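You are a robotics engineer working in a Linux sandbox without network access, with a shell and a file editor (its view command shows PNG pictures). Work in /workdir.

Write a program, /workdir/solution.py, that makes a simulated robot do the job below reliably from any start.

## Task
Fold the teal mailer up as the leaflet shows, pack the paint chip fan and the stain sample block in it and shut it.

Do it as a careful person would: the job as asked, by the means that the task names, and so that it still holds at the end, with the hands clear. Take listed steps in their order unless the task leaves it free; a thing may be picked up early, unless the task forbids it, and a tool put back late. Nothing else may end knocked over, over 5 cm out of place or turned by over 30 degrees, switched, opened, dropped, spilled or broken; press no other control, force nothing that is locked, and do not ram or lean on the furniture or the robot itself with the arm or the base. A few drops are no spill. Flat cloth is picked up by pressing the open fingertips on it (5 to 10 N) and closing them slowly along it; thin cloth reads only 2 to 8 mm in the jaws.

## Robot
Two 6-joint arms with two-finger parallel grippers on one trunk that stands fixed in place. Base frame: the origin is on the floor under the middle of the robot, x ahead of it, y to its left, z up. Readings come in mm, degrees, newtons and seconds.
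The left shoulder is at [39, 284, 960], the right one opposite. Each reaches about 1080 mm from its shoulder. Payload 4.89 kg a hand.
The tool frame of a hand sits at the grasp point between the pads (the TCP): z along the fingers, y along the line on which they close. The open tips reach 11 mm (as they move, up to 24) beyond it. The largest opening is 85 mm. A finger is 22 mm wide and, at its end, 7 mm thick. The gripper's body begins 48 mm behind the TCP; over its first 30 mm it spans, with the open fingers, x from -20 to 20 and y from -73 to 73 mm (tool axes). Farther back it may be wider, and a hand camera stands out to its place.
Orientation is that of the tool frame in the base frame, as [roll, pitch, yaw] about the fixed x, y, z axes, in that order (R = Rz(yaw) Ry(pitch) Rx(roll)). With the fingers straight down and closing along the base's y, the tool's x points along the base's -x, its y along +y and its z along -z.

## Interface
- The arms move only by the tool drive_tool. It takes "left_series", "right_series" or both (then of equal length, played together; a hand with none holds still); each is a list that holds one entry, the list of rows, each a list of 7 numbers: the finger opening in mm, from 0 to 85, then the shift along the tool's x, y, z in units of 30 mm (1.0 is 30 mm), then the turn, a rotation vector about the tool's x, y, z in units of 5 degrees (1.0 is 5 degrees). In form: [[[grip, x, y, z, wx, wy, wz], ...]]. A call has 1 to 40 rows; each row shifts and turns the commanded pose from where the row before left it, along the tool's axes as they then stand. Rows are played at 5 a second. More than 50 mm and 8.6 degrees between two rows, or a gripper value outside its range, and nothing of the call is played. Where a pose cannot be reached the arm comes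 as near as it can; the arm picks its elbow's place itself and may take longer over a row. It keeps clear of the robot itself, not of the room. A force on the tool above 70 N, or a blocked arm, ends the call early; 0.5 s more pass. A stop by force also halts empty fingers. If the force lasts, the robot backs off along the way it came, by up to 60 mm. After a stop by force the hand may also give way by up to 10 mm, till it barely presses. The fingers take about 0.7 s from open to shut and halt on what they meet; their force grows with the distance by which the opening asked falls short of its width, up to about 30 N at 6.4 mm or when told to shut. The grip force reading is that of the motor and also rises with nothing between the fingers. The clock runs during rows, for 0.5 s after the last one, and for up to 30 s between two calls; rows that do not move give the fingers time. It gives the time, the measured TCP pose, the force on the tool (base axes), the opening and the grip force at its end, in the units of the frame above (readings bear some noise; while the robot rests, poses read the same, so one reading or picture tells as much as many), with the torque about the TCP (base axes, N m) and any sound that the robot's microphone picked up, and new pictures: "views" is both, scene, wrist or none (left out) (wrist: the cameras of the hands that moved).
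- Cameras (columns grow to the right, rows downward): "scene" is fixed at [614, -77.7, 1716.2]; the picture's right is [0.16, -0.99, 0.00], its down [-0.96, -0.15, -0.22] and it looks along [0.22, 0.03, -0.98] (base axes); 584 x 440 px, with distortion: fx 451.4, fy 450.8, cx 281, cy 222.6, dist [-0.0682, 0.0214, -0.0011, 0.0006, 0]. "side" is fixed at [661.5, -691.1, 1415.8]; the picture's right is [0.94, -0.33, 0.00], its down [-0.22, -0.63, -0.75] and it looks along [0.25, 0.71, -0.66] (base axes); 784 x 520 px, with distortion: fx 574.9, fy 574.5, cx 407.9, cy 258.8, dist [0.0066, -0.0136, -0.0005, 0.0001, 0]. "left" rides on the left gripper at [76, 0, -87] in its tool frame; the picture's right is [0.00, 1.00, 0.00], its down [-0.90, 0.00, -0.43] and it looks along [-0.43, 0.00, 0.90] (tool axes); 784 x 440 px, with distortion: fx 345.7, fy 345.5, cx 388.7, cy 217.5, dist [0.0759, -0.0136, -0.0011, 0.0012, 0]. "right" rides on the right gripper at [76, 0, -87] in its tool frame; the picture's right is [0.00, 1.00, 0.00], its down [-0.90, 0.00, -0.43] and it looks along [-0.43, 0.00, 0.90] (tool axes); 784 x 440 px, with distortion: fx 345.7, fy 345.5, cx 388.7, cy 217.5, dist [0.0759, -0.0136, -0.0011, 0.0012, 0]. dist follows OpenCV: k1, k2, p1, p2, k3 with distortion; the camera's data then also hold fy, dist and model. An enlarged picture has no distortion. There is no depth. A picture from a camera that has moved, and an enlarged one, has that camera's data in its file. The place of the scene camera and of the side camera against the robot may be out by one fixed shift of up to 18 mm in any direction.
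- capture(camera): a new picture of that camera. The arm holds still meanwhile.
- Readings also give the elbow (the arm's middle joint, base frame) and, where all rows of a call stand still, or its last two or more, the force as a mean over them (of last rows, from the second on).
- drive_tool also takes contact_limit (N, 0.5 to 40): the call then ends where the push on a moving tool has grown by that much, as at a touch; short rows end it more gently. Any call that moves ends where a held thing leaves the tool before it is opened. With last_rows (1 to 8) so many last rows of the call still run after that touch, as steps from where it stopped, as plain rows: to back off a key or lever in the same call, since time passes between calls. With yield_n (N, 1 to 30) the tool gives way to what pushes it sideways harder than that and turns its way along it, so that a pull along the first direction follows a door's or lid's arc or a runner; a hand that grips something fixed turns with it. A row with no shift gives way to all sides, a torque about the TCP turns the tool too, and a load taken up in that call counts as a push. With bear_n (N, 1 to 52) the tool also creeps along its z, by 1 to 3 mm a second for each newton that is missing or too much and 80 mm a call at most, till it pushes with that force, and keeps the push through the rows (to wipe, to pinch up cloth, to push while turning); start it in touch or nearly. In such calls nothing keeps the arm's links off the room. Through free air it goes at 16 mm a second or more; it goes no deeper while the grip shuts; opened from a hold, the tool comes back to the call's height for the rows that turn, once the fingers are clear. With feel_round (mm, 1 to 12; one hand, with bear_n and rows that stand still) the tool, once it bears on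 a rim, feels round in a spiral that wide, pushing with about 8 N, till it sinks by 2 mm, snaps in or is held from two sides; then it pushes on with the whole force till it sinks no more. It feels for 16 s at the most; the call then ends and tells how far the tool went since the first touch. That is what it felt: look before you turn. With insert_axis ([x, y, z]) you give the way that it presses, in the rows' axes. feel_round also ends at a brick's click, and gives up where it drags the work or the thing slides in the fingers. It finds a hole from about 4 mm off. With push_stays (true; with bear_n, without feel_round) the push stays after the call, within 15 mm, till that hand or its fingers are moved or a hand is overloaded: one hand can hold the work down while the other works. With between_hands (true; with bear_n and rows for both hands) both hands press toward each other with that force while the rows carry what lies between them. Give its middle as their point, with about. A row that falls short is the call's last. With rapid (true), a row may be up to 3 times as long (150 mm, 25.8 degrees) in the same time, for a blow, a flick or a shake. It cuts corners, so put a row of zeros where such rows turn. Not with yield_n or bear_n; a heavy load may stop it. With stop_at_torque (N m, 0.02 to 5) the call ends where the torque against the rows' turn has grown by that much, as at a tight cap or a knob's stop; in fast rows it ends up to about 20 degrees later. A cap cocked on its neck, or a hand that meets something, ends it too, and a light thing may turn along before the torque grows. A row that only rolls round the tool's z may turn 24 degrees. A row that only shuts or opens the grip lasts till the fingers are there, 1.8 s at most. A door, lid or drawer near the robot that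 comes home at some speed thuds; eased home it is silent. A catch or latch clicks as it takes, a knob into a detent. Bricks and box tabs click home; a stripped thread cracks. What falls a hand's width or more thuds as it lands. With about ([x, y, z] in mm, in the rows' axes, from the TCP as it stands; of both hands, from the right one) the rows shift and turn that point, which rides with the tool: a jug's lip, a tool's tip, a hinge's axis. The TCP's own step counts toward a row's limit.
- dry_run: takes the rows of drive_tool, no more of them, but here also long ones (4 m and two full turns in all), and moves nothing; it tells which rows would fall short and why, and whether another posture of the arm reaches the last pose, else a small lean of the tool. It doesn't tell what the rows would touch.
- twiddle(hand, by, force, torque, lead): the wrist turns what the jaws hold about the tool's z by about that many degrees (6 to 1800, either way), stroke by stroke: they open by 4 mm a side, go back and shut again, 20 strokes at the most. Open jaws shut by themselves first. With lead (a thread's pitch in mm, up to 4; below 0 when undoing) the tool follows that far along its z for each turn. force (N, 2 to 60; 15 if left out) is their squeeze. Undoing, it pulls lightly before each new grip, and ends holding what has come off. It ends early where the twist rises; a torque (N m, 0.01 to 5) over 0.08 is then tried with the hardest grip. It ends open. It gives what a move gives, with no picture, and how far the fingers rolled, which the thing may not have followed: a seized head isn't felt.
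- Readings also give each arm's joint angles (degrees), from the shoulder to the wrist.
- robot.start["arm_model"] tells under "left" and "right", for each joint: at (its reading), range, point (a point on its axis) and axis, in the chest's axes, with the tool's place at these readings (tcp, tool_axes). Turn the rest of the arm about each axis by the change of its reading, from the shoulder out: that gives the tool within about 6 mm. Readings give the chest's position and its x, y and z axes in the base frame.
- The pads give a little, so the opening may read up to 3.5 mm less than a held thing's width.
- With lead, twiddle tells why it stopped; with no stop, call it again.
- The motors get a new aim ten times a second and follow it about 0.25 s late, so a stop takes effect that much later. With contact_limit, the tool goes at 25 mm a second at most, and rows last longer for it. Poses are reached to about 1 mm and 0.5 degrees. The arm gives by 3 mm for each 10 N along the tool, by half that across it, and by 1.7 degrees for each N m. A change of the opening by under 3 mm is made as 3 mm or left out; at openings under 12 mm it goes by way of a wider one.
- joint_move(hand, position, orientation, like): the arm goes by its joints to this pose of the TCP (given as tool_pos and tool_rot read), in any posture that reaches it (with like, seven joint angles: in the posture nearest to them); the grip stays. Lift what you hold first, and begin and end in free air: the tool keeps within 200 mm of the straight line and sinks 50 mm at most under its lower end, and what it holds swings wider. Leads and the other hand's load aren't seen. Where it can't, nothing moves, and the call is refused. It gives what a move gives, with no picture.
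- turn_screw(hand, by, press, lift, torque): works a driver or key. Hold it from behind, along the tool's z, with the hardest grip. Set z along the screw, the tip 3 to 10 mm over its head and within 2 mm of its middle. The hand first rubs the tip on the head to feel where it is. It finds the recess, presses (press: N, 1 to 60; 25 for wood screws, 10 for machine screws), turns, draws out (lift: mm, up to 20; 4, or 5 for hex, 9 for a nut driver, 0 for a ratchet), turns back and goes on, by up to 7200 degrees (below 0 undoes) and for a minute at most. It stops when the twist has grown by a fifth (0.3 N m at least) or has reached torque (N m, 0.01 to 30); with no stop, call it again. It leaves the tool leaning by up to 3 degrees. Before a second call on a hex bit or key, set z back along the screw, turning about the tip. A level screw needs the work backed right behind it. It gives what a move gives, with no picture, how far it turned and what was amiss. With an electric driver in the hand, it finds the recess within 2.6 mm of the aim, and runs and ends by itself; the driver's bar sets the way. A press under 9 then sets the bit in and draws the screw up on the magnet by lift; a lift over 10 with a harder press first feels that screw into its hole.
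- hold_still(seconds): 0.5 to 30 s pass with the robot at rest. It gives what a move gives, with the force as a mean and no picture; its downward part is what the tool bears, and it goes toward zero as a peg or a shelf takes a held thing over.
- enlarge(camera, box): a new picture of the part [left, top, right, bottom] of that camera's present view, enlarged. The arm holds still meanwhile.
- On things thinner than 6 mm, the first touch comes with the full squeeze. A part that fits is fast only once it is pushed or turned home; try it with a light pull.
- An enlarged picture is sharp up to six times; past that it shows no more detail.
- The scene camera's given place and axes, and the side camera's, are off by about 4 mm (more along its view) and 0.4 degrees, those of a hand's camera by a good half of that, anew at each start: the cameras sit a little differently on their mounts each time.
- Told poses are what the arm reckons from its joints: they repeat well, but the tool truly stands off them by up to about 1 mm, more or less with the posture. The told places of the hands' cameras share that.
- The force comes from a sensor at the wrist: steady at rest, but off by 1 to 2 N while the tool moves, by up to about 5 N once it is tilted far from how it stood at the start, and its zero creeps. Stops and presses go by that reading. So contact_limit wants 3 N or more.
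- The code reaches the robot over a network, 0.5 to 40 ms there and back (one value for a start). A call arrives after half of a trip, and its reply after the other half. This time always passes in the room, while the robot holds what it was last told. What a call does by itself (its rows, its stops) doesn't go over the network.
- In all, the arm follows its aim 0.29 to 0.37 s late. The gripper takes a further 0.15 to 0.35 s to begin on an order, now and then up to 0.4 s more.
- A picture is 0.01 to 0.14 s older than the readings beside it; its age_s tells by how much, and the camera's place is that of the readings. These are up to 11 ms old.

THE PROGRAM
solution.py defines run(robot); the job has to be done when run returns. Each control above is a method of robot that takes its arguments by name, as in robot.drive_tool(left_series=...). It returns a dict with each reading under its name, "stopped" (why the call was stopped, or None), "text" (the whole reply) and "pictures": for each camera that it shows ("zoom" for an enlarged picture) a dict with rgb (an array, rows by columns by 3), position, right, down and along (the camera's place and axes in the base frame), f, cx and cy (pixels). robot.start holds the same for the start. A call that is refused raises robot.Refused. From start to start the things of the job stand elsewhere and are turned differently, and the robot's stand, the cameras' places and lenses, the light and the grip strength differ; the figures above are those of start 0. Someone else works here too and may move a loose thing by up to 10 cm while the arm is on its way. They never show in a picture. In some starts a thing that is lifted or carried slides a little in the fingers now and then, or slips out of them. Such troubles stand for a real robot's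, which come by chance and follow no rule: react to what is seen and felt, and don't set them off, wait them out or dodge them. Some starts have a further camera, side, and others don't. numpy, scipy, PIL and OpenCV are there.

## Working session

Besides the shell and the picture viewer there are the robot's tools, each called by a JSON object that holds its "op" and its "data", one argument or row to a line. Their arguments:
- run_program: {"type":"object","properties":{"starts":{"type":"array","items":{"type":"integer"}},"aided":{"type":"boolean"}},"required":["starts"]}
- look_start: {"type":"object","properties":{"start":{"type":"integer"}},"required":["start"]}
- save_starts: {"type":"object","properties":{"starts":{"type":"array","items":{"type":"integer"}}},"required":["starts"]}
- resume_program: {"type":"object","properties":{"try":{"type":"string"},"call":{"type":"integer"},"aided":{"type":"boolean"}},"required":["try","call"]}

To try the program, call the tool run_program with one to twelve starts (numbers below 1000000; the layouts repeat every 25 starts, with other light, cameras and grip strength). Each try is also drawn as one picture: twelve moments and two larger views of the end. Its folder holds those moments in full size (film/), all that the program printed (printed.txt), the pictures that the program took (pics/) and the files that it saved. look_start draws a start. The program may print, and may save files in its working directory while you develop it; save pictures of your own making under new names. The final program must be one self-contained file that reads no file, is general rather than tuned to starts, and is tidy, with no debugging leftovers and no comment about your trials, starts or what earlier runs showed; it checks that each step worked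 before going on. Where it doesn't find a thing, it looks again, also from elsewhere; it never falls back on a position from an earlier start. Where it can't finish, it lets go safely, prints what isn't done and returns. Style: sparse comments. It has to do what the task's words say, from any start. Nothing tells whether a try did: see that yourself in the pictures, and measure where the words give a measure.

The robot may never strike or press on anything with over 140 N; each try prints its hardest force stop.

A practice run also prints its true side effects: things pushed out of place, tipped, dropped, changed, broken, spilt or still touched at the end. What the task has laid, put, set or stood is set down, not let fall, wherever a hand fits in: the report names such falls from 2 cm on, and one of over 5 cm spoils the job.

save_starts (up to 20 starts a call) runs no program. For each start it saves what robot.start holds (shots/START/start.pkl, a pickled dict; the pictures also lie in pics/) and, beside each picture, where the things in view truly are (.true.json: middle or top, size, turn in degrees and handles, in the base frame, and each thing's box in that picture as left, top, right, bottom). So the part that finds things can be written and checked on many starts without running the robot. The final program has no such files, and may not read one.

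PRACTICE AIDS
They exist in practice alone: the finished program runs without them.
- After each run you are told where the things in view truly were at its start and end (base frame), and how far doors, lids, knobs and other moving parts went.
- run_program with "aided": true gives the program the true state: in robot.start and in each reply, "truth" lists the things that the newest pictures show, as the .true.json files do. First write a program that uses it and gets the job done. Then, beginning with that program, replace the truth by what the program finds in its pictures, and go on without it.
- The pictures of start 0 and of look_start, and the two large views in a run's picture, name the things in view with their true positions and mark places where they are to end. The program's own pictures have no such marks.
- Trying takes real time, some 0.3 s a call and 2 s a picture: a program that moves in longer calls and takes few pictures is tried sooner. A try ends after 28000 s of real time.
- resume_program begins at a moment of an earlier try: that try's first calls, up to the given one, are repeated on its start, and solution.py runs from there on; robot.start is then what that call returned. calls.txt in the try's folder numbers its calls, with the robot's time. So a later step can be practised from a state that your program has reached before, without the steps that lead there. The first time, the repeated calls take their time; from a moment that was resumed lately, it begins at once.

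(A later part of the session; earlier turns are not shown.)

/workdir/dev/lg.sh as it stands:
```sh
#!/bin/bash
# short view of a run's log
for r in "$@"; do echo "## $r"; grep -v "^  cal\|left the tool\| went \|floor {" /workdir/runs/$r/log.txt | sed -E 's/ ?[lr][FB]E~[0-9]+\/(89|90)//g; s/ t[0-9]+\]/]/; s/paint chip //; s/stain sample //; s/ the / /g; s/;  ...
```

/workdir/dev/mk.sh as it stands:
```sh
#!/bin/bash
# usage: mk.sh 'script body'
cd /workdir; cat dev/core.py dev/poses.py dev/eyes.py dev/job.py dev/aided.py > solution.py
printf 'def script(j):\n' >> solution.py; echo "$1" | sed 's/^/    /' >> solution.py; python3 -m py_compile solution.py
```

```bash
cd /workdir && cat dev/eyes.py dev/aided.py
```

```text
# ---------------------------------------------------------------- seeing

WOOD = np.float32([180, 150, 110])
TAPE = 25
SLABS = {name: np.array([(*p, z) for p in panel[3] for z in (0, CARD)]) for name, panel in PANELS.items()}
CREASES = list(PANELS)[1:]
BLANK_AREA = sum(cv2.contourArea(np.float32(panel[3])) for panel in PANELS.values())
BLANK_MIDDLE = np.array([0, 53.6, 0])
OPEN_FINGERS = [(np.array([(x, s * y, z) for x in xs for y in ys for z in zs]) - CAMERA)
                @ np.array([[0, 1, 0], [-0.9, 0, -0.43], [-0.43, 0, 0.9]]).T
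                for xs, ys, zs in (((-15, 15), (37, 62), (15, -40)), ((-24, 24), (22, 80), (-33, -55))) for s in HAND]


def greenness(rgb):
    """Zero for wood and for grey, high for teal, below zero for walnut."""
    return rgb @ np.float32([-0.57, 1, -0.43])


def morph(mask, operation, size):
    disc = cv2.getStructuringElement(cv2.MORPH_ELLIPSE, (size, size))
    return cv2.morphologyEx(mask.astype(np.uint8), operation, disc) > 0


def outlines(mask):
    found, _ = cv2.findContours(mask.astype(np.uint8), cv2.RETR_EXTERNAL, cv2.CHAIN_APPROX_NONE)
    return sorted(found, key=cv2.contourArea, reverse=True)


def sample(image, pixels, beyond=0):
    return map_coordinates(image, pixels.T[::-1], float, order=1, cval=beyond)


class View:
    """An undistorted picture, its colours scaled so that the bench always looks alike."""

    def __init__(self, camera, picture, mount):
        self.camera, self.mount = camera, mount
        self.lens = np.array([[picture["f"], 0, picture["cx"]], [0, picture.get("fy", picture["f"]), picture["cy"]], Z])
        self.position = np.array(picture["position"], float)
        self.axes = np.array([picture[axis] for axis in ("right", "down", "along")], float)
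        rgb, dist = np.float32(picture["rgb"]), np.array(picture.get("dist", [0] * 5), float)
        self.seen = cv2.undistort(np.ones(rgb.shape[:2], np.float32), self.lens, dist) > 0.99
        if camera in HAND.values():
            self.seen &= ~self.covered(map(self.pixels, OPEN_FINGERS))
        rgb = cv2.GaussianBlur(cv2.undistort(rgb, self.lens, dist), (0, 0), 0.7)
        r, g, b = rgb.transpose(2, 0, 1)
        wood = self.seen & (r > g) & (g > b) & (g > 0.65 * r) & (b < 0.8 * r) & (b > 0.4 * r) & (r > 60)
        self.rgb = rgb * (WOOD / np.median(rgb[wood], axis=0) if wood.sum() > 2000 else 1)
        green, light = greenness(self.rgb), self.rgb.mean(2) + 8
        peak = cv2.dilate(cv2.blur(green, (3, 3)), np.ones((5, 5)))
        teal = (green > 0.1 * light) & (green > np.minimum(0.5 * peak, 0.3 * light)) & (peak > 4)
        teal = morph(cv2.medianBlur(teal.astype(np.uint8), 3), cv2.MORPH_CLOSE, 3)
        self.outside = np.where(teal, 0.5 - distance_transform_edt(teal), distance_transform_edt(~teal) - 0.5)
        self.teal = teal & self.seen
        self.patches = cv2.connectedComponents(morph(self.teal, cv2.MORPH_CLOSE, 7).astype(np.uint8))[1]
        self.background = ~binary_fill_holes(teal | (light < 85)) & self.seen

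    def pixels(self, points):
        return (points @ self.lens.T)[..., :2] / np.maximum(points[..., 2:], 1)

    def project(self, points, mount=None):
        mount = self.mount if mount is None else mount
        return self.pixels(((points - self.position) @ self.axes.T - mount[:3]) @ cv2.Rodrigues(np.radians(mount[3:]))[0])

    def covered(self, polygons):
        mask = np.zeros(self.seen.shape, np.uint8)
        for polygon in polygons:
            cv2.fillConvexPoly(mask, cv2.convexHull(np.int32(np.clip(polygon, -9000, 9000) * 8)), 1, shift=3)
        return mask > 0

    def silhouette(self, place, angles):
        return self.covered(self.project(place.point(SLABS[name] @ R.T + t)) for name, (R, t) in panel_frames(angles).items())

    def contour(self, place, angles):
        """The points of the panels' rims that stand against the background: their panels and flat places."""
        hidden, numbers, chosen = self.silhouette(place, angles) | ~self.seen, [], []
        for number, (name, (R, t)) in enumerate(panel_frames(angles).items()):
            points, directions = RIMS[name]
            facing = unit(self.position - place.point(R @ points.mean(0) + t)) @ place.R @ R[:, 2]
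            points = points + Z * CARD * (facing > 0)
            here, ahead = (self.project(place.point(p @ R.T + t)) for p in (points, points + directions))
            normal = (ahead - here)[:, ::-1] * [1, -1]
            normal /= np.linalg.norm(normal, axis=1, keepdims=True) + 1e-9
            normal *= np.sign(((here - here.mean(0)) * normal).sum(1, keepdims=True))
            free = (sample(self.seen, here - 3 * normal) > 0.9) & (abs(facing) > 0.2)
            for step in (4, 6):
                free &= sample(hidden, here + step * normal, 1) < 0.1
            numbers += [number] * free.sum()
            chosen.append(points[free])
        return np.array(numbers, int), np.vstack(chosen)

    def patch(self, model):
        """The patch of teal that lies most on and round this silhouette."""
        counts = np.bincount(self.patches[morph(model, cv2.MORPH_DILATE, 31)], minlength=2)
        return self.patches == 1 + counts[1:].argmax()

    def misfit(self, place, angles):
        """The share of this mailer's silhouette by which it clearly differs from the picture."""
        model = self.silhouette(place, angles)
        wrong = (self.patch(model) & ~model) | (model & self.background)
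        return (morph(wrong, cv2.MORPH_OPEN, 7).sum() + 1) / ((model & self.seen).sum() + 1)

    def from_above(self, xs, ys, height):
        """A level plane as a picture, its rows along x; what is not seen is NaN."""
        grid = np.stack(np.broadcast_arrays(xs, ys[:, None], height), -1)
        rgb = np.float32(np.where(self.seen[..., None], self.rgb, np.nan))
        return cv2.remap(rgb, np.float32(self.project(grid)), None, cv2.INTER_LINEAR, borderValue=[np.nan] * 3)


def fit(views, place, angles, bend=5.0, lift=0.3, calibrate=False):
    """Draw the mailer's contour onto the teal in the views by its place, its creases and the cameras' mounts."""
    creases = CREASES if bend else []
    cameras = sorted({view.camera for view in views}) if calibrate else []
    start = np.array([*place.origin, place.yaw, *(angles.get(name, 0.0) for name in creases), *[0] * 6 * len(cameras)])
    spread = np.array([50, 50, lift, 20, *[bend] * len(creases), *([2.0] * 3 + [0.2] * 3) * len(cameras)])

    def unpack(x):
        return Place(x[:3], x[3]), dict(zip(creases, x[4:])), dict(zip(cameras, x[4 + len(creases):].reshape(-1, 6)))

    def gaps(x, contours):
        place, angles, mounts = unpack(x)
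        R, t = map(np.array, zip(*panel_frames(angles).values()))
        rims = [place.point(np.einsum("nij,nj->ni", R[k], flat) + t[k]) for k, flat in contours]
        return np.concatenate([sample(view.outside, view.project(points, mounts.get(view.camera)))
                               for view, points in zip(views, rims)])

    x, probe = start.copy(), np.minimum(spread, 4) / 4
    for width in (10, 8, 6, 4, 3, 2, 1.5, 1, 1, 1):
        contours = [view.contour(*unpack(x)[:2]) for view in views]
        gap = gaps(x, contours)
        slope = np.array([gaps(x + d, contours) - gaps(x - d, contours) for d in np.diag(probe)]).T / (2 * probe)
        weight = 0.5 / (1 + (gap / width) ** 2) ** 2
        x -= np.linalg.solve(slope.T * weight @ slope + np.diag(spread ** -2.0),
                             slope.T * weight @ gap + (x - start) / spread ** 2)
    return unpack(x)


def search(views, place, angles):
    """Shift the mailer and swing its creases, one by one, until it covers the teal best."""
    patches = [view.patch(view.silhouette(place, angles)) for view in views]

    def cost(place, tried):
        models = [view.silhouette(place, tried) for view in views]
        return (sum(np.count_nonzero(np.where(model, view.background, patch)) for view, model, patch in zip(views, models, patches))
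                + 3 * sum(abs(tried.get(name, 0) - angles.get(name, 0)) for name in CREASES))

    best = dict(angles)
    for step in (24, 10, 4, 2):
        moves = np.vstack([np.zeros(3), np.diag([1, 1, 0.4]), -np.diag([1, 1, 0.4])]) * step
        for _ in range(12):
            nearby = [Place(place.origin + [x, y, 0], place.yaw + turn) for x, y, turn in moves]
            place = min(nearby, key=lambda p: cost(p, best))
            if place is nearby[0]:
                break
        for name in CREASES:
            values = best.get(name, 0) + np.arange(-4, 5) * step
            best[name] = min(values[(values > -45) & (values < 135)], key=lambda a: cost(place, {**best, name: a}), default=0)
    return place, best


def find_blank(view):
    """The flat blank's place from its shape alone; its size in the picture tells its height."""
    found = []
    for outline in outlines(view.patches > 0)[:3]:
        rays = np.c_[outline[:, 0], np.ones(len(outline))] @ np.linalg.inv(view.lens).T @ view.axes
        shape = cv2.moments(np.float32(1000 * rays[:, :2] / np.maximum(-rays[:, 2:], 0.1)))
        if shape["m00"] < BLANK_AREA / 3:
            continue
        middle = view.position + np.sqrt(BLANK_AREA / shape["m00"]) * np.array(
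            [shape["m10"] / shape["m00"], shape["m01"] / shape["m00"], -1000])
        patch = view.patches == view.patches[tuple(outline[0, 0, ::-1])]
        place = min((Place(middle - rot(Z, yaw) @ BLANK_MIDDLE, yaw) for yaw in range(0, 360, 5)),
                    key=lambda p: np.count_nonzero(view.silhouette(p, {}) ^ patch))
        for _ in range(2):
            place = fit([view], place, {}, bend=0, lift=80)[0]
        gap = sample(view.outside, view.project(place.point(view.contour(place, {})[1])))
        if np.count_nonzero(abs(gap) < 1.5) > 150:
            found.append(place)
    return found[0] if found else None


def find_edge(views, bench):
    """How far ahead the bench begins, from the orange tape along its edge; the cameras must be over the bench."""
    middles = []
    for view in views:
        xs = np.arange(view.position[0] - 400, view.position[0], 0.5)
        r, g, b = view.from_above(xs, np.arange(-450, 450, 5.0), bench).transpose(2, 0, 1)
        tape = (r > 90) & (g < 0.72 * r) & (b < 0.5 * r)
        middles += [xs[row].mean() for row in tape if 20 < row.sum() < 46 and np.ptp(xs[row]) < 24]
    return float(np.median(middles)) - TAPE / 2 if len(middles) > 20 else None


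def likeness(good, rgb):
    """From 0 to 1, how much each pixel has this thing's colour: navy or walnut."""
    r, _, b = np.moveaxis(rgb + 4, -1, 0)
    green = greenness(rgb) / (rgb.mean(-1) + 8)
    if good is FAN:
        like = (b / r - 0.75) / 0.6 * (green < 0.09) * (b < r + 45 + 50 * (b < 140))
    else:
        like = (-green - 0.02) / 0.07 * (b < 1.05 * r)
    return np.float32(np.clip(np.nan_to_num(like), 0, 1))


def find_good(views, good, xs, ys, floor):
    """The best match for a thing that lies flat within these bounds: how well it matches, and its place."""
    def match(view, xs, ys, turns, grain):
        xs, ys = (np.arange(low - 80, high + 80, grain) for low, high in (xs, ys))
        like, margin = likeness(good, view.from_above(xs, ys, floor + GOOD_HEIGHT - 2)), int(80 / grain)
        for strip in ((1, 2 * margin), (2 * margin, 1)):
            like -= cv2.morphologyEx(like, cv2.MORPH_OPEN, np.ones(strip))
        offsets = np.stack([*np.meshgrid(*[np.arange(-margin, margin + 1) * grain] * 2)], -1)
        best = []
        for turn in turns:
            beyond = (abs(offsets @ rot(Z, turn)[:2, :2]) - [good.length / 2, good.width / 2]).max(-1)
            body, ring = np.clip(0.5 - beyond / 5, 0, 1), np.clip(np.minimum(beyond, 13 - beyond) / 3, 0, 1)
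            scores = cv2.matchTemplate(like, np.float32(body / body.sum() - ring / ring.sum()), cv2.TM_CCORR)
            _, score, _, (column, row) = cv2.minMaxLoc(scores)
            best.append((score, xs[column + margin], ys[row + margin], turn))
        return max(best)

    found = []
    for view in views:
        _, x, y, turn = match(view, xs, ys, range(0, 180, 10), 3.0)
        score, x, y, turn = match(view, (x - 8, x + 8), (y - 8, y + 8), range(turn - 8, turn + 9), 1.0)
        place = Place([x, y, floor], turn)
        corners = [(a * (good.length / 2 + 4), b * (good.width / 2 + 4), GOOD_HEIGHT) for a in (-1, 0, 1) for b in (-1, 1)]
        found.append((score * (1 if sample(view.seen, view.project(place.point(corners))).all() else 0.4), place))
    return max(found, key=lambda pair: pair[0])


import pickle
np.set_printoptions(suppress=True,precision=1,linewidth=200)
SH={'front wall':'F','back wall':'B','lid':'L','tuck flap':'T','left lid wing':'lW','right lid wing':'rW','left front ear':'lFE','right front ear':'rFE','left back ear':'lBE','right back ear':'rBE','left outer wall':'lO','right outer wall':'rO','left wall top':'lT','right wall top':'rT','left inner wall':'lI','right inner wall':'rI'}
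KEY={'F':'front','B':'back','L':'lid','T':'tuck',**{a+k:(n,s) for a,s in(('l',-1),('r',1)) for k,n in dict(W='wing',FE='front_ear',BE='back_ear',O='outer',T='top',I='inner').items()}}
def say(t): open('log.txt','a').write(t+'\n')
class Spy:
    def __init__(s,robot): s.r=robot; s.start=robot.start; s.Refused=robot.Refused; s.n=0; s.T={}; s.ALL={}; s.take(robot.start); s.clock=0
    def take(s,r):
        s.last=r
        if r.get('truth'):
            s.T={t['name']:t for t in r['truth']}
            for n in('teal mailer',FAN.name,BLOCK.name):
                if n in s.T and n in s.ALL and (m:=np.linalg.norm(np.subtract(s.T[n]['centre'],s.ALL[n]['centre'])))>12 and n!='teal mailer': say(f'  ({s.n}) {n} went {m:.0f} to z{s.T[n]["centre"][2]-731:.0f}')
            s.ALL.update(s.T)
        s.clock=r.get('clock',getattr(s,'clock',0))
    def __getattr__(s,k):
        f=getattr(s.r,k)
        def g(**kw):
            r=f(**kw); s.n+=1; s.take(r)
            for l in r['text'].split('\n'):
                if l.startswith('heard'): say('  '+l)
            if r.get('stopped') and 'as much as' not in r['stopped']: say(f'  [{s.n}] '+r['stopped'][:70])
            return r
        return g
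def true_box(T,bench=721.8):
    m=T['teal mailer']; yaw=m['yaw']; est=[(np.degrees(np.arctan2(t['axis'][1],t['axis'][0]))-yaw+45)%90-45 for n in('left outer wall','right outer wall','front wall','back wall') if (t:=T.get('teal mailer '+n))]
    return Place([*m['centre'][:2],bench],yaw+(np.mean(est) if est else 0))
def true_angles(T): return {KEY[SH[n[12:]]]:t['now'] for n,t in T.items() if 'now' in t}
def short(A): return ' '.join(f'{n}={A[k]:.0f}' for n,k in KEY.items() if k in A and abs(A[k])>(9 if n[-1]=='W' else 3.5) and abs(A[k]-90)>(5.5 if n[1:] in('T','I') else 2.5))
class Dev(Job):
    verbose=False; count=0; skip=None; stop=None; limit=3
    def log(s,tag="",good=None,place=None):
        o=f'[{s.robot.n} t{s.robot.clock:.0f}] {tag}'; T=s.robot.ALL
        if good:
            if good.name in T:
                t=Place([*T[good.name]['centre'][:2],s.bench],T[good.name]['yaw']); o+=f' err {t.local(place.origin)[:2].round()} {(t.turn_to(place)+90)%180-90:.0f}'
            return say(o)
        for h in HAND:
            f=s.arms.force(h)@s.box.R
            if s.arms.measured(h).p[2]<s.bench+230 and np.linalg.norm(f)>5: o+=f'|{HAND[h][0]}{f.round().astype(int)}'
        T=s.robot.T
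        if 'teal mailer' in T:
            b=true_box(T); o+=f'|{s.box.local(b.origin)[:2].round().astype(int)} {s.box.turn_to(b):.0f} '+short(true_angles(T))
        say(o)
    def view(s,c):
        v=super().view(c); s.count+=1
        pickle.dump(dict(step=s.step,camera=c,pic=s.robot.last['pictures'][c],mount=v.mount,bench=s.bench,T=s.robot.T,angles=dict(s.angles),box=None if s.box is None else(s.box.origin,s.box.yaw),edge=s.edge),open(f'view_{s.count:02d}.pkl','wb'))
        return v
    def survey(s):
        if not s.skip: super().survey(); s.log(f'survey bench {s.bench-721.8:.1f} edge {s.edge:.1f}')
    def calibrate(s,*a):
        super().calibrate(*a); T=s.robot.ALL
        say(f'  cal z {s.bench-721.8:.1f} '+(f"err {true_box(T).local(s.blank.origin)[:2]} " if 'teal mailer' in T else '')+f'{s.mounts}')
    def look(s):
        prior=s.box; super().look(); T=s.robot.ALL; ta=true_angles(s.robot.T)
        pickle.dump({k:getattr(s,k) for k in('bench','edge','near','angles','seen_angles','locked','mounts')}|dict(box=(s.box.origin,s.box.yaw),goods={g.name:(p.origin,p.yaw) for g,p in s.goods.items()}),open(f'state_{s.robot.n:03d}.pkl','wb'))
        s.log(f'== {s.step} (off {prior.local(s.box.origin)[:2].round().astype(int)} {prior.turn_to(s.box):.0f}; '+(' '.join(f'{n}~{s.angles[k]:.0f}/{ta[k]:.0f}' for n,k in KEY.items() if k in ta and abs(s.angles[k]-ta[k])>7) if ta else short(s.angles))+')')
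    def attempt(s,step,action,done,**kw):
        if s.skip and not step.startswith(s.skip): return
        if s.stop and step.startswith(s.stop): raise Trouble('stop')
        s.skip=None; super().attempt(step,action,done,s.limit)
    def locate(s,g):
        return s.goods[g] if s.skip and not s.skip.startswith('move') else super().locate(g)
def resume(j,run,call,skip):
    d=pickle.load(open(f'/workdir/runs/{run}/state_{call:03d}.pkl','rb')) if isinstance(run,str) else run
    d['box']=Place(*d['box']); d['goods']={g:Place(*d['goods'][g.name]) for g in(FAN,BLOCK) if g.name in d['goods']}; j.__dict__.update(d); j.skip=skip; j.robot.n=call
def run(robot):
    j=Dev(Spy(robot))
    try: script(j); print('DONE')
    except Trouble as e: print('TROUBLE',j.step,str(e)[:200]); say(f'TROUBLE {j.step} {e}')
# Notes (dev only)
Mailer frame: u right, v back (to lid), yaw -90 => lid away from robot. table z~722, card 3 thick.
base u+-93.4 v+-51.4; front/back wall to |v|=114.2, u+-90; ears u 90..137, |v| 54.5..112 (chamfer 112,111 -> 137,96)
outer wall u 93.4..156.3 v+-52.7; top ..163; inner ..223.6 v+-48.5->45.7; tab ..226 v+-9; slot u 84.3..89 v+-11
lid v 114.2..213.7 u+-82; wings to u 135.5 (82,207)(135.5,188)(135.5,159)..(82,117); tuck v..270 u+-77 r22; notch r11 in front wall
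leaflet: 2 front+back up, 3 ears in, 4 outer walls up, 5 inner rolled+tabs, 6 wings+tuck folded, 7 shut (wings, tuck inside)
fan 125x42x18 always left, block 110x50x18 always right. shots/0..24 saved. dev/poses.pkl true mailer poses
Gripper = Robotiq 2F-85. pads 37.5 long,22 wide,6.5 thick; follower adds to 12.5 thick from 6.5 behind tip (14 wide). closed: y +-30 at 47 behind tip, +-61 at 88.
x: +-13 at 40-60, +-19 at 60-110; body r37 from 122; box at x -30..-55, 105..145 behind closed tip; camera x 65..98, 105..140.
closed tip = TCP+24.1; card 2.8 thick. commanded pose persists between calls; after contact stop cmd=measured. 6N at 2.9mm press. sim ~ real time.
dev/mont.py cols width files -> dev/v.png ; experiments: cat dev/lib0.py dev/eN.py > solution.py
Plain press >~10N relaxes by itself to 2N after the call (cmd pose changes!) -> use bear_n+push_stays. mu finger~1, table~0.4
true yaws: 0 -125.8; 1 -119.5; 2 -72.1; 3 -147.5; 4 -68.4; 5 113.9; 6 114.2; 7 152; 8 -59.6; 9 -73.1; 10 -134.2; 11 -89.2; 12 -55.2; 13 -101.3; 14 -65; 15 22.1; 16 -120.6; 17 -53.7; 18 -29.7; 19 -76.2; 20 -53.2; 21 131.2; 22 -51.6; 23 -9.2; 24 -106.1
```

```bash
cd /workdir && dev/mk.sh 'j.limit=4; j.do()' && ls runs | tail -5
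```

```text
045_start23
046_start23
047_start23
048_start23
049_start23
```

{"op": "run_program", "data": {
  "starts": [7,15,23],
  "aided": true
}}

```text
start 7: the program ran to its end; ended at 707 s after 258 calls; force stops 0; side effects: none; picture: runs/050_start7/film.png
truly, at the start (base frame, mm): teal mailer middle [772.0, 188.0, 723.0], turned 152.0 degrees; paint chip fan middle [692.0, 413.0, 731.0], turned -173.0 degrees; teal mailer inside top [770.0, 185.0, 725.0], turned 152.0 degrees; stain sample block middle [766.0, -373.0, 731.0], turned 153.0 degrees; teal mailer right inner wall middle [601.0, 279.0, 723.0], turned to -0.0 degrees (shut 90.0, open 0.0); teal mailer right wall top middle [631.0, 263.0, 723.0], turned to -0.0 degrees (shut 90.0, open 0.0); teal mailer right outer wall middle [661.0, 247.0, 723.0], turned to -0.0 degrees (shut 90.0, open 0.0); teal mailer right back ear middle [634.0, 169.0, 723.0], turned to 0.0 degrees (shut 90.0, open 0.0); teal mailer right front ear middle [711.0, 313.0, 723.0], turned to -0.0 degrees (shut 90.0, open 0.0); teal mailer right lid wing middle [602.0, 92.0, 723.0], turned to 0.0 degrees (shut 90.0, open 0.0); teal mailer back wall middle [733.0, 115.0, 723.0], turned to -0.0 degrees (shut 90.0, open 0.0); teal mailer tuck flap middle [659.0, -26.0, 723.0], turned to -0.0 degrees (shut 90.0, open 0.0); teal mailer front wall middle [811.0, 262.0, 723.0], turned to 0.0 degrees (shut 90.0, open 0.0); teal mailer lid middle [695.0, 43.0, 723.0], turned to -0.0 degrees (shut 90.0, open 0.0); teal mailer left lid wing middle [788.0, -6.0, 723.0], turned to 0.0 degrees (shut 90.0, open 0.0); teal mailer left back ear middle [833.0, 64.0, 723.0], turned to 0.0 degrees (shut 90.0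, open 0.0)
truly, at the end (base frame, mm): teal mailer middle [676.0, -1.0, 723.0], turned -90.0 degrees; paint chip fan middle [673.0, -2.0, 734.0], turned -90.0 degrees; teal mailer inside top [680.0, -1.0, 725.0], turned -90.0 degrees; stain sample block middle [672.0, -1.0, 751.0], turned 89.0 degrees; teal mailer left wall top middle [676.0, 89.0, 786.0], turned to 93.0 degrees (shut 90.0, open 0.0); teal mailer right wall top middle [676.0, -91.0, 786.0], turned to 93.1 degrees (shut 90.0, open 0.0); teal mailer left outer wall middle [676.0, 93.0, 755.0], turned to 89.6 degrees (shut 90.0, open 0.0); teal mailer left front ear middle [647.0, 89.0, 754.0], turned to 89.4 degrees (shut 90.0, open 0.0); teal mailer left lid wing middle [678.0, 81.0, 761.0], turned to 89.0 degrees (shut 90.0, open 0.0); teal mailer left inner wall middle [676.0, 85.0, 755.0], turned to 86.3 degrees (shut 90.0, open 0.0); teal mailer right outer wall middle [676.0, -94.0, 755.0], turned to 89.6 degrees (shut 90.0, open 0.0); teal mailer left back ear middle [704.0, 89.0, 753.0], turned to 89.5 degrees (shut 90.0, open 0.0); teal mailer right front ear middle [647.0, -91.0, 754.0], turned to 89.4 degrees (shut 90.0, open 0.0); teal mailer right lid wing middle [678.0, -83.0, 761.0], turned to 89.0 degrees (shut 90.0, open 0.0); teal mailer right inner wall middle [676.0, -87.0, 755.0], turned to 86.3 degrees (shut 90.0, open 0.0); teal mailer right back ear middle [704.0, -91.0, 753.0], turned to 89.5 degrees (shut 90.0, open 0.0)
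truly, parts that move: teal mailer right inner wall turns from 90 (shut) to 0 (open) degrees: -0 at the start, -1.3 to 106.2 on the way, 86.3 at the end; teal mailer right wall top turns from 90 (shut) to 0 (open) degrees: -0 at the start, -1.2 to 98.4 on the way, 93.1 at the end; teal mailer right outer wall turns from 90 (shut) to 0 (open) degrees: -0 at the start, -1.2 to 90.4 on the way, 89.6 at the end; teal mailer right back ear turns from 90 (shut) to 0 (open) degrees: 0 at the start, -13.3 to 130.4 on the way, 89.5 at the end; teal mailer right front ear turns from 90 (shut) to 0 (open) degrees: -0 at the start, -0.3 to 126 on the way, 89.4 at the end; teal mailer right lid wing turns from 90 (shut) to 0 (open) degrees: 0 at the start, -0.2 to 172 on the way, 89 at the end; teal mailer back wall turns from 90 (shut) to 0 (open) degrees: -0 at the start, -0 to 142 on the way, 91.1 at the end; teal mailer tuck flap turns from 90 (shut) to 0 (open) degrees: -0 at the start, -0 to 113.7 on the way, 88.1 at the end
DONE

start 15: the program ran to its end; ended at 723 s after 269 calls; force stops 0; side effects: none; picture: runs/050_start15/film.png
truly, at the start (base frame, mm): teal mailer middle [798.0, 17.0, 723.0], turned 22.0 degrees; paint chip fan middle [690.0, 387.0, 731.0], turned 155.0 degrees; teal mailer inside top [797.0, 20.0, 725.0], turned 22.0 degrees; stain sample block middle [839.0, -242.0, 731.0], turned 131.0 degrees; teal mailer tuck flap middle [707.0, 241.0, 723.0], turned to -0.0 degrees (shut 90.0, open 0.0); teal mailer left lid wing middle [639.0, 129.0, 723.0], turned to 0.0 degrees (shut 90.0, open 0.0); teal mailer lid middle [736.0, 169.0, 723.0], turned to -0.0 degrees (shut 90.0, open 0.0); teal mailer left back ear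 middle [663.0, 50.0, 723.0], turned to 0.0 degrees (shut 90.0, open 0.0); teal mailer back wall middle [767.0, 94.0, 723.0], turned to -0.0 degrees (shut 90.0, open 0.0); teal mailer right lid wing middle [834.0, 208.0, 723.0], turned to 0.0 degrees (shut 90.0, open 0.0); teal mailer left outer wall middle [682.0, -30.0, 723.0], turned to -0.0 degrees (shut 90.0, open 0.0); teal mailer left wall top middle [650.0, -43.0, 723.0], turned to -0.0 degrees (shut 90.0, open 0.0); teal mailer left inner wall middle [618.0, -56.0, 723.0], turned to -0.0 degrees (shut 90.0, open 0.0); teal mailer right back ear middle [872.0, 135.0, 723.0], turned to 0.0 degrees (shut 90.0, open 0.0)
truly, at the end (base frame, mm): teal mailer middle [669.0, -2.0, 723.0], turned -91.0 degrees; paint chip fan middle [665.0, -7.0, 734.0], turned 90.0 degrees; teal mailer inside top [673.0, -2.0, 725.0], turned -91.0 degrees; stain sample block middle [665.0, -1.0, 751.0], turned 89.0 degrees; teal mailer left wall top middle [670.0, 88.0, 786.0], turned to 93.4 degrees (shut 90.0, open 0.0); teal mailer right wall top middle [668.0, -92.0, 786.0], turned to 92.2 degrees (shut 90.0, open 0.0); teal mailer left outer wall middle [670.0, 91.0, 755.0], turned to 89.6 degrees (shut 90.0, open 0.0); teal mailer left front ear middle [641.0, 88.0, 754.0], turned to 89.4 degrees (shut 90.0, open 0.0); teal mailer left lid wing middle [672.0, 80.0, 761.0], turned to 89.0 degrees (shut 90.0, open 0.0); teal mailer left inner wall middle [670.0, 84.0, 755.0], turned to 85.9 degrees (shut 90.0, open 0.0); teal mailer right outer wall middle [668.0, -96.0, 755.0], turned to 89.6 degrees (shut 90.0, open 0.0); teal mailer left back ear middle [699.0, 88.0, 753.0], turned to 89.5 degrees (shut 90.0, open 0.0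); teal mailer right front ear middle [639.0, -92.0, 754.0], turned to 89.4 degrees (shut 90.0, open 0.0); teal mailer right lid wing middle [670.0, -85.0, 761.0], turned to 89.0 degrees (shut 90.0, open 0.0); teal mailer right inner wall middle [668.0, -89.0, 756.0], turned to 87.2 degrees (shut 90.0, open 0.0); teal mailer right back ear middle [696.0, -93.0, 753.0], turned to 89.5 degrees (shut 90.0, open 0.0)
truly, parts that move: teal mailer tuck flap turns from 90 (shut) to 0 (open) degrees: -0 at the start, -0 to 112.8 on the way, 88.1 at the end; teal mailer left lid wing turns from 90 (shut) to 0 (open) degrees: 0 at the start, 0 to 172 on the way, 89 at the end; teal mailer lid turns from 90 (shut) to 0 (open) degrees: -0 at the start, -45.7 to 91.5 on the way, 91.4 at the end; teal mailer left back ear turns from 90 (shut) to 0 (open) degrees: 0 at the start, -11 to 171.2 on the way, 89.5 at the end; teal mailer back wall turns from 90 (shut) to 0 (open) degrees: -0 at the start, -0 to 140.9 on the way, 91.1 at the end; teal mailer right lid wing turns from 90 (shut) to 0 (open) degrees: 0 at the start, 0 to 171.5 on the way, 89 at the end; teal mailer left outer wall turns from 90 (shut) to 0 (open) degrees: -0 at the start, -0.6 to 90.4 on the way, 89.6 at the end; teal mailer left wall top turns from 90 (shut) to 0 (open) degrees: -0 at the start, -0.9 to 99.4 on the way, 93.4 at the end
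DONE

start 23: the program ran to its end; ended at 686 s after 258 calls; force stops 0; side effects: none; picture: runs/050_start23/film.png
truly, at the start (base frame, mm): teal mailer middle [791.0, -69.0, 723.0], turned -9.0 degrees; paint chip fan middle [885.0, 329.0, 731.0], turned -126.0 degrees; teal mailer inside top [792.0, -65.0, 725.0], turned -9.0 degrees; stain sample block middle [832.0, -322.0, 731.0], turned -10.0 degrees; teal mailer left front ear middle [667.0, -131.0, 723.0], turned to -0.0 degrees (shut 90.0, open 0.0); teal mailer front wall middle [778.0, -151.0, 723.0], turned to 0.0 degrees (shut 90.0, open 0.0); teal mailer left inner wall middle [600.0, -38.0, 723.0], turned to -0.0 degrees (shut 90.0, open 0.0); teal mailer left wall top middle [633.0, -43.0, 723.0], turned to -0.0 degrees (shut 90.0, open 0.0); teal mailer left outer wall middle [668.0, -49.0, 723.0], turned to -0.0 degrees (shut 90.0, open 0.0); teal mailer right front ear middle [889.0, -168.0, 723.0], turned to -0.0 degrees (shut 90.0, open 0.0)
truly, at the end (base frame, mm): teal mailer middle [703.0, 0.0, 723.0], turned -89.0 degrees; paint chip fan middle [699.0, 2.0, 734.0], turned -90.0 degrees; teal mailer inside top [707.0, 0.0, 725.0], turned -89.0 degrees; stain sample block middle [700.0, 1.0, 751.0], turned -90.0 degrees; teal mailer left wall top middle [702.0, 91.0, 786.0], turned to 93.2 degrees (shut 90.0, open 0.0); teal mailer right wall top middle [704.0, -90.0, 786.0], turned to 92.8 degrees (shut 90.0, open 0.0); teal mailer left outer wall middle [702.0, 94.0, 755.0], turned to 89.6 degrees (shut 90.0, open 0.0); teal mailer left front ear middle [673.0, 90.0, 754.0], turned to 89.4 degrees (shut 90.0, open 0.0); teal mailer left lid wing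 middle [704.0, 83.0, 761.0], turned to 89.0 degrees (shut 90.0, open 0.0); teal mailer left inner wall middle [702.0, 87.0, 755.0], turned to 86.2 degrees (shut 90.0, open 0.0); teal mailer left back ear middle [731.0, 91.0, 753.0], turned to 89.5 degrees (shut 90.0, open 0.0); teal mailer right outer wall middle [704.0, -93.0, 755.0], turned to 89.6 degrees (shut 90.0, open 0.0); teal mailer right front ear middle [675.0, -90.0, 754.0], turned to 89.4 degrees (shut 90.0, open 0.0); teal mailer right lid wing middle [705.0, -82.0, 761.0], turned to 89.0 degrees (shut 90.0, open 0.0); teal mailer right inner wall middle [704.0, -86.0, 756.0], turned to 86.5 degrees (shut 90.0, open 0.0); teal mailer right back ear middle [732.0, -89.0, 753.0], turned to 89.5 degrees (shut 90.0, open 0.0)
truly, parts that move: teal mailer left front ear turns from 90 (shut) to 0 (open) degrees: -0 at the start, -0 to 167.5 on the way, 89.4 at the end; teal mailer front wall turns from 90 (shut) to 0 (open) degrees: 0 at the start, 0 to 128.6 on the way, 89.2 at the end; teal mailer left inner wall turns from 90 (shut) to 0 (open) degrees: -0 at the start, -1.3 to 105.9 on the way, 86.2 at the end; teal mailer left wall top turns from 90 (shut) to 0 (open) degrees: -0 at the start, -1.2 to 99.3 on the way, 93.2 at the end; teal mailer left outer wall turns from 90 (shut) to 0 (open) degrees: -0 at the start, -0.7 to 90.4 on the way, 89.6 at the end; teal mailer right front ear turns from 90 (shut) to 0 (open) degrees: -0 at the start, -0 to 126.4 on the way, 89.4 at the end; teal mailer tuck flap turns from 90 (shut) to 0 (open) degrees: -0 at the start, -0 to 113.6 on the way, 88.1 at the end; teal mailer left lid wing turns from 90 (shut) to 0 (open) degrees: 0 at the start, 0 to 172 on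 the way, 89 at the end
DONE
```

```bash
cd /workdir && dev/lg.sh 050_start7 | head -120
```

```text
## 050_start7
[7] survey bench -2.1 edge 571.6|[2 1] -0 
[10] locate fan 0.58 err [-1.  2.] -1
[13] locate block 0.60 err [ 1. -3.] 0
[18] floor [-0.7  0.7]|[2 1] -0 
[25] == slide blank to edge (off [-2 -4] 1)|[2 0] 0 
[32] back|r[ 2  5 12]|l[ 1  1 38]|[ 2 -1] 0 B=142 L=-47 lBE=-13 rBE=-13
[39] == fold back wall (off [ 0 -1] 0)|[2 0] 0 B=65 L=-21
[44] front|r[ 4  0 39]|[2 0] -0 F=131 B=65 L=-21
[50] == fold front wall (off [0 0] -0)|[2 0] -0 F=66 B=64 L=-21
[58] == turn mailer (off [1 6] 0)|[ 0 -1] -0 
[64] front ear|l[-2 -2 38]|[ 0 -1] -0 F=67 B=59 L=-20 rFE=126
[68] back ear|l[-2 -2 39]|[ 0 -1] -0 F=64 B=67 L=-20 rFE=63 rBE=130
[71] outer|l[-2  0 38]|[0 1] 2 F=58 B=58 L=-20
[77] == turn right ears in (off [0 1] 2)|[ 0 -1] -0 rFE=63 rBE=65 rO=41
[90] rolled|r[ 1 -3  5]|[0 2] 1 F=86 rT=98 rI=56
[91] squeezed 16.8 36N|[2 3] 2 F=85 rT=74 rI=106
   click
[94] squeezed 19.2 37N|[1 1] 1 F=87 rT=81 rI=100
[98] pressed|[0 0] -0 
[100] pressed|[0 0] -0 
[107] == roll right wall (off [0 1] 0)|[-1 -2] -0 
[113] front ear|r[ 1 -1 40]|[-1 -2] -0 L=-20 lFE=168
[117] back ear|r[ 1 -3 40]|[-1 -1] -0 lFE=86 lBE=172
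[120] outer|r[ 1  0 39]|[-1  0] -2 
[126] == turn left ears in (off [1 0] -2)|[ 0 -2] -0 lFE=86 lO=41
[139] rolled|[1 1] -1 lT=99 lI=56
[140] squeezed 16.8 36N|[0 2] -2 F=86 lT=72 lI=108
   click
[143] squeezed 20.7 37N|[0 0] -0 lT=80 lI=100
[147] pressed|[ 0 -1] -0 
[149] pressed|[ 0 -1] -0 
[156] == roll left wall (off [1 0] 0)|[ 0 -2] 0 
[164] == slide tray onto bench (off [1 0] 1)|[-1 -2] -0 
[166] closely fan 0.57 err [-1.  0.] -1
[168] closely fan 0.62 err [-1.  0.] -1
[174] placed|[-1 -1] -0 
[179] == pack fan (off [0 3] 0)|[ 0 -2] -0 
[179] in tray fan 0.51 [ 9.  -1.1  2.9] err [8. 2.] 0
[181] closely block 0.67 err [ 1. -1.] -1
[183] closely block 0.72 err [ 1. -1.] 0
[189] placed|[1 3] 1 
[194] == pack block (off [0 8] 1)|[-1 -2] -0 
[194] in tray block 0.68 [ 1.9 -4.  20.8] err [-2. -1.] -1
[200] wing|[-1 -3] -0 L=-6 T=4 rW=172
[206] == fold right wing (off [ 0 -1] -0)|[-1 -2] -0 
[212] wing|[ 0 -5] -0 L=-6 T=4 lW=171
[218] == fold left wing (off [ 0 -3] 0)|[-1 -1] -0 
[225] tuck|r[-1  1  7]|l[ 2  0 22]|[-1 -1] 0 B=87 L=-44 T=113
[233] == fold tuck flap (off [-1  1] -0)|[ 0 -2] -0 T=58
[239] lid|l[ 3  0 21]|[ 1 -4] -1 L=63 T=58
[245] == lower lid (off [ 1 -3] -1)|[ 0 -1] -0 T=58
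[250] ridge|r[-1 -4  4]|l[ 1  0 21]|[ 0 -1] -0 L=56 T=114
[251] entered|l[ 1  0 22]|[ 0 -1] -0 L=65 T=110
[253] pressed|l[ 1  0 21]|[ 0 -1] -0 
[258] == shut lid (off [0 1] -0)|[ 0 -2] 0 
```

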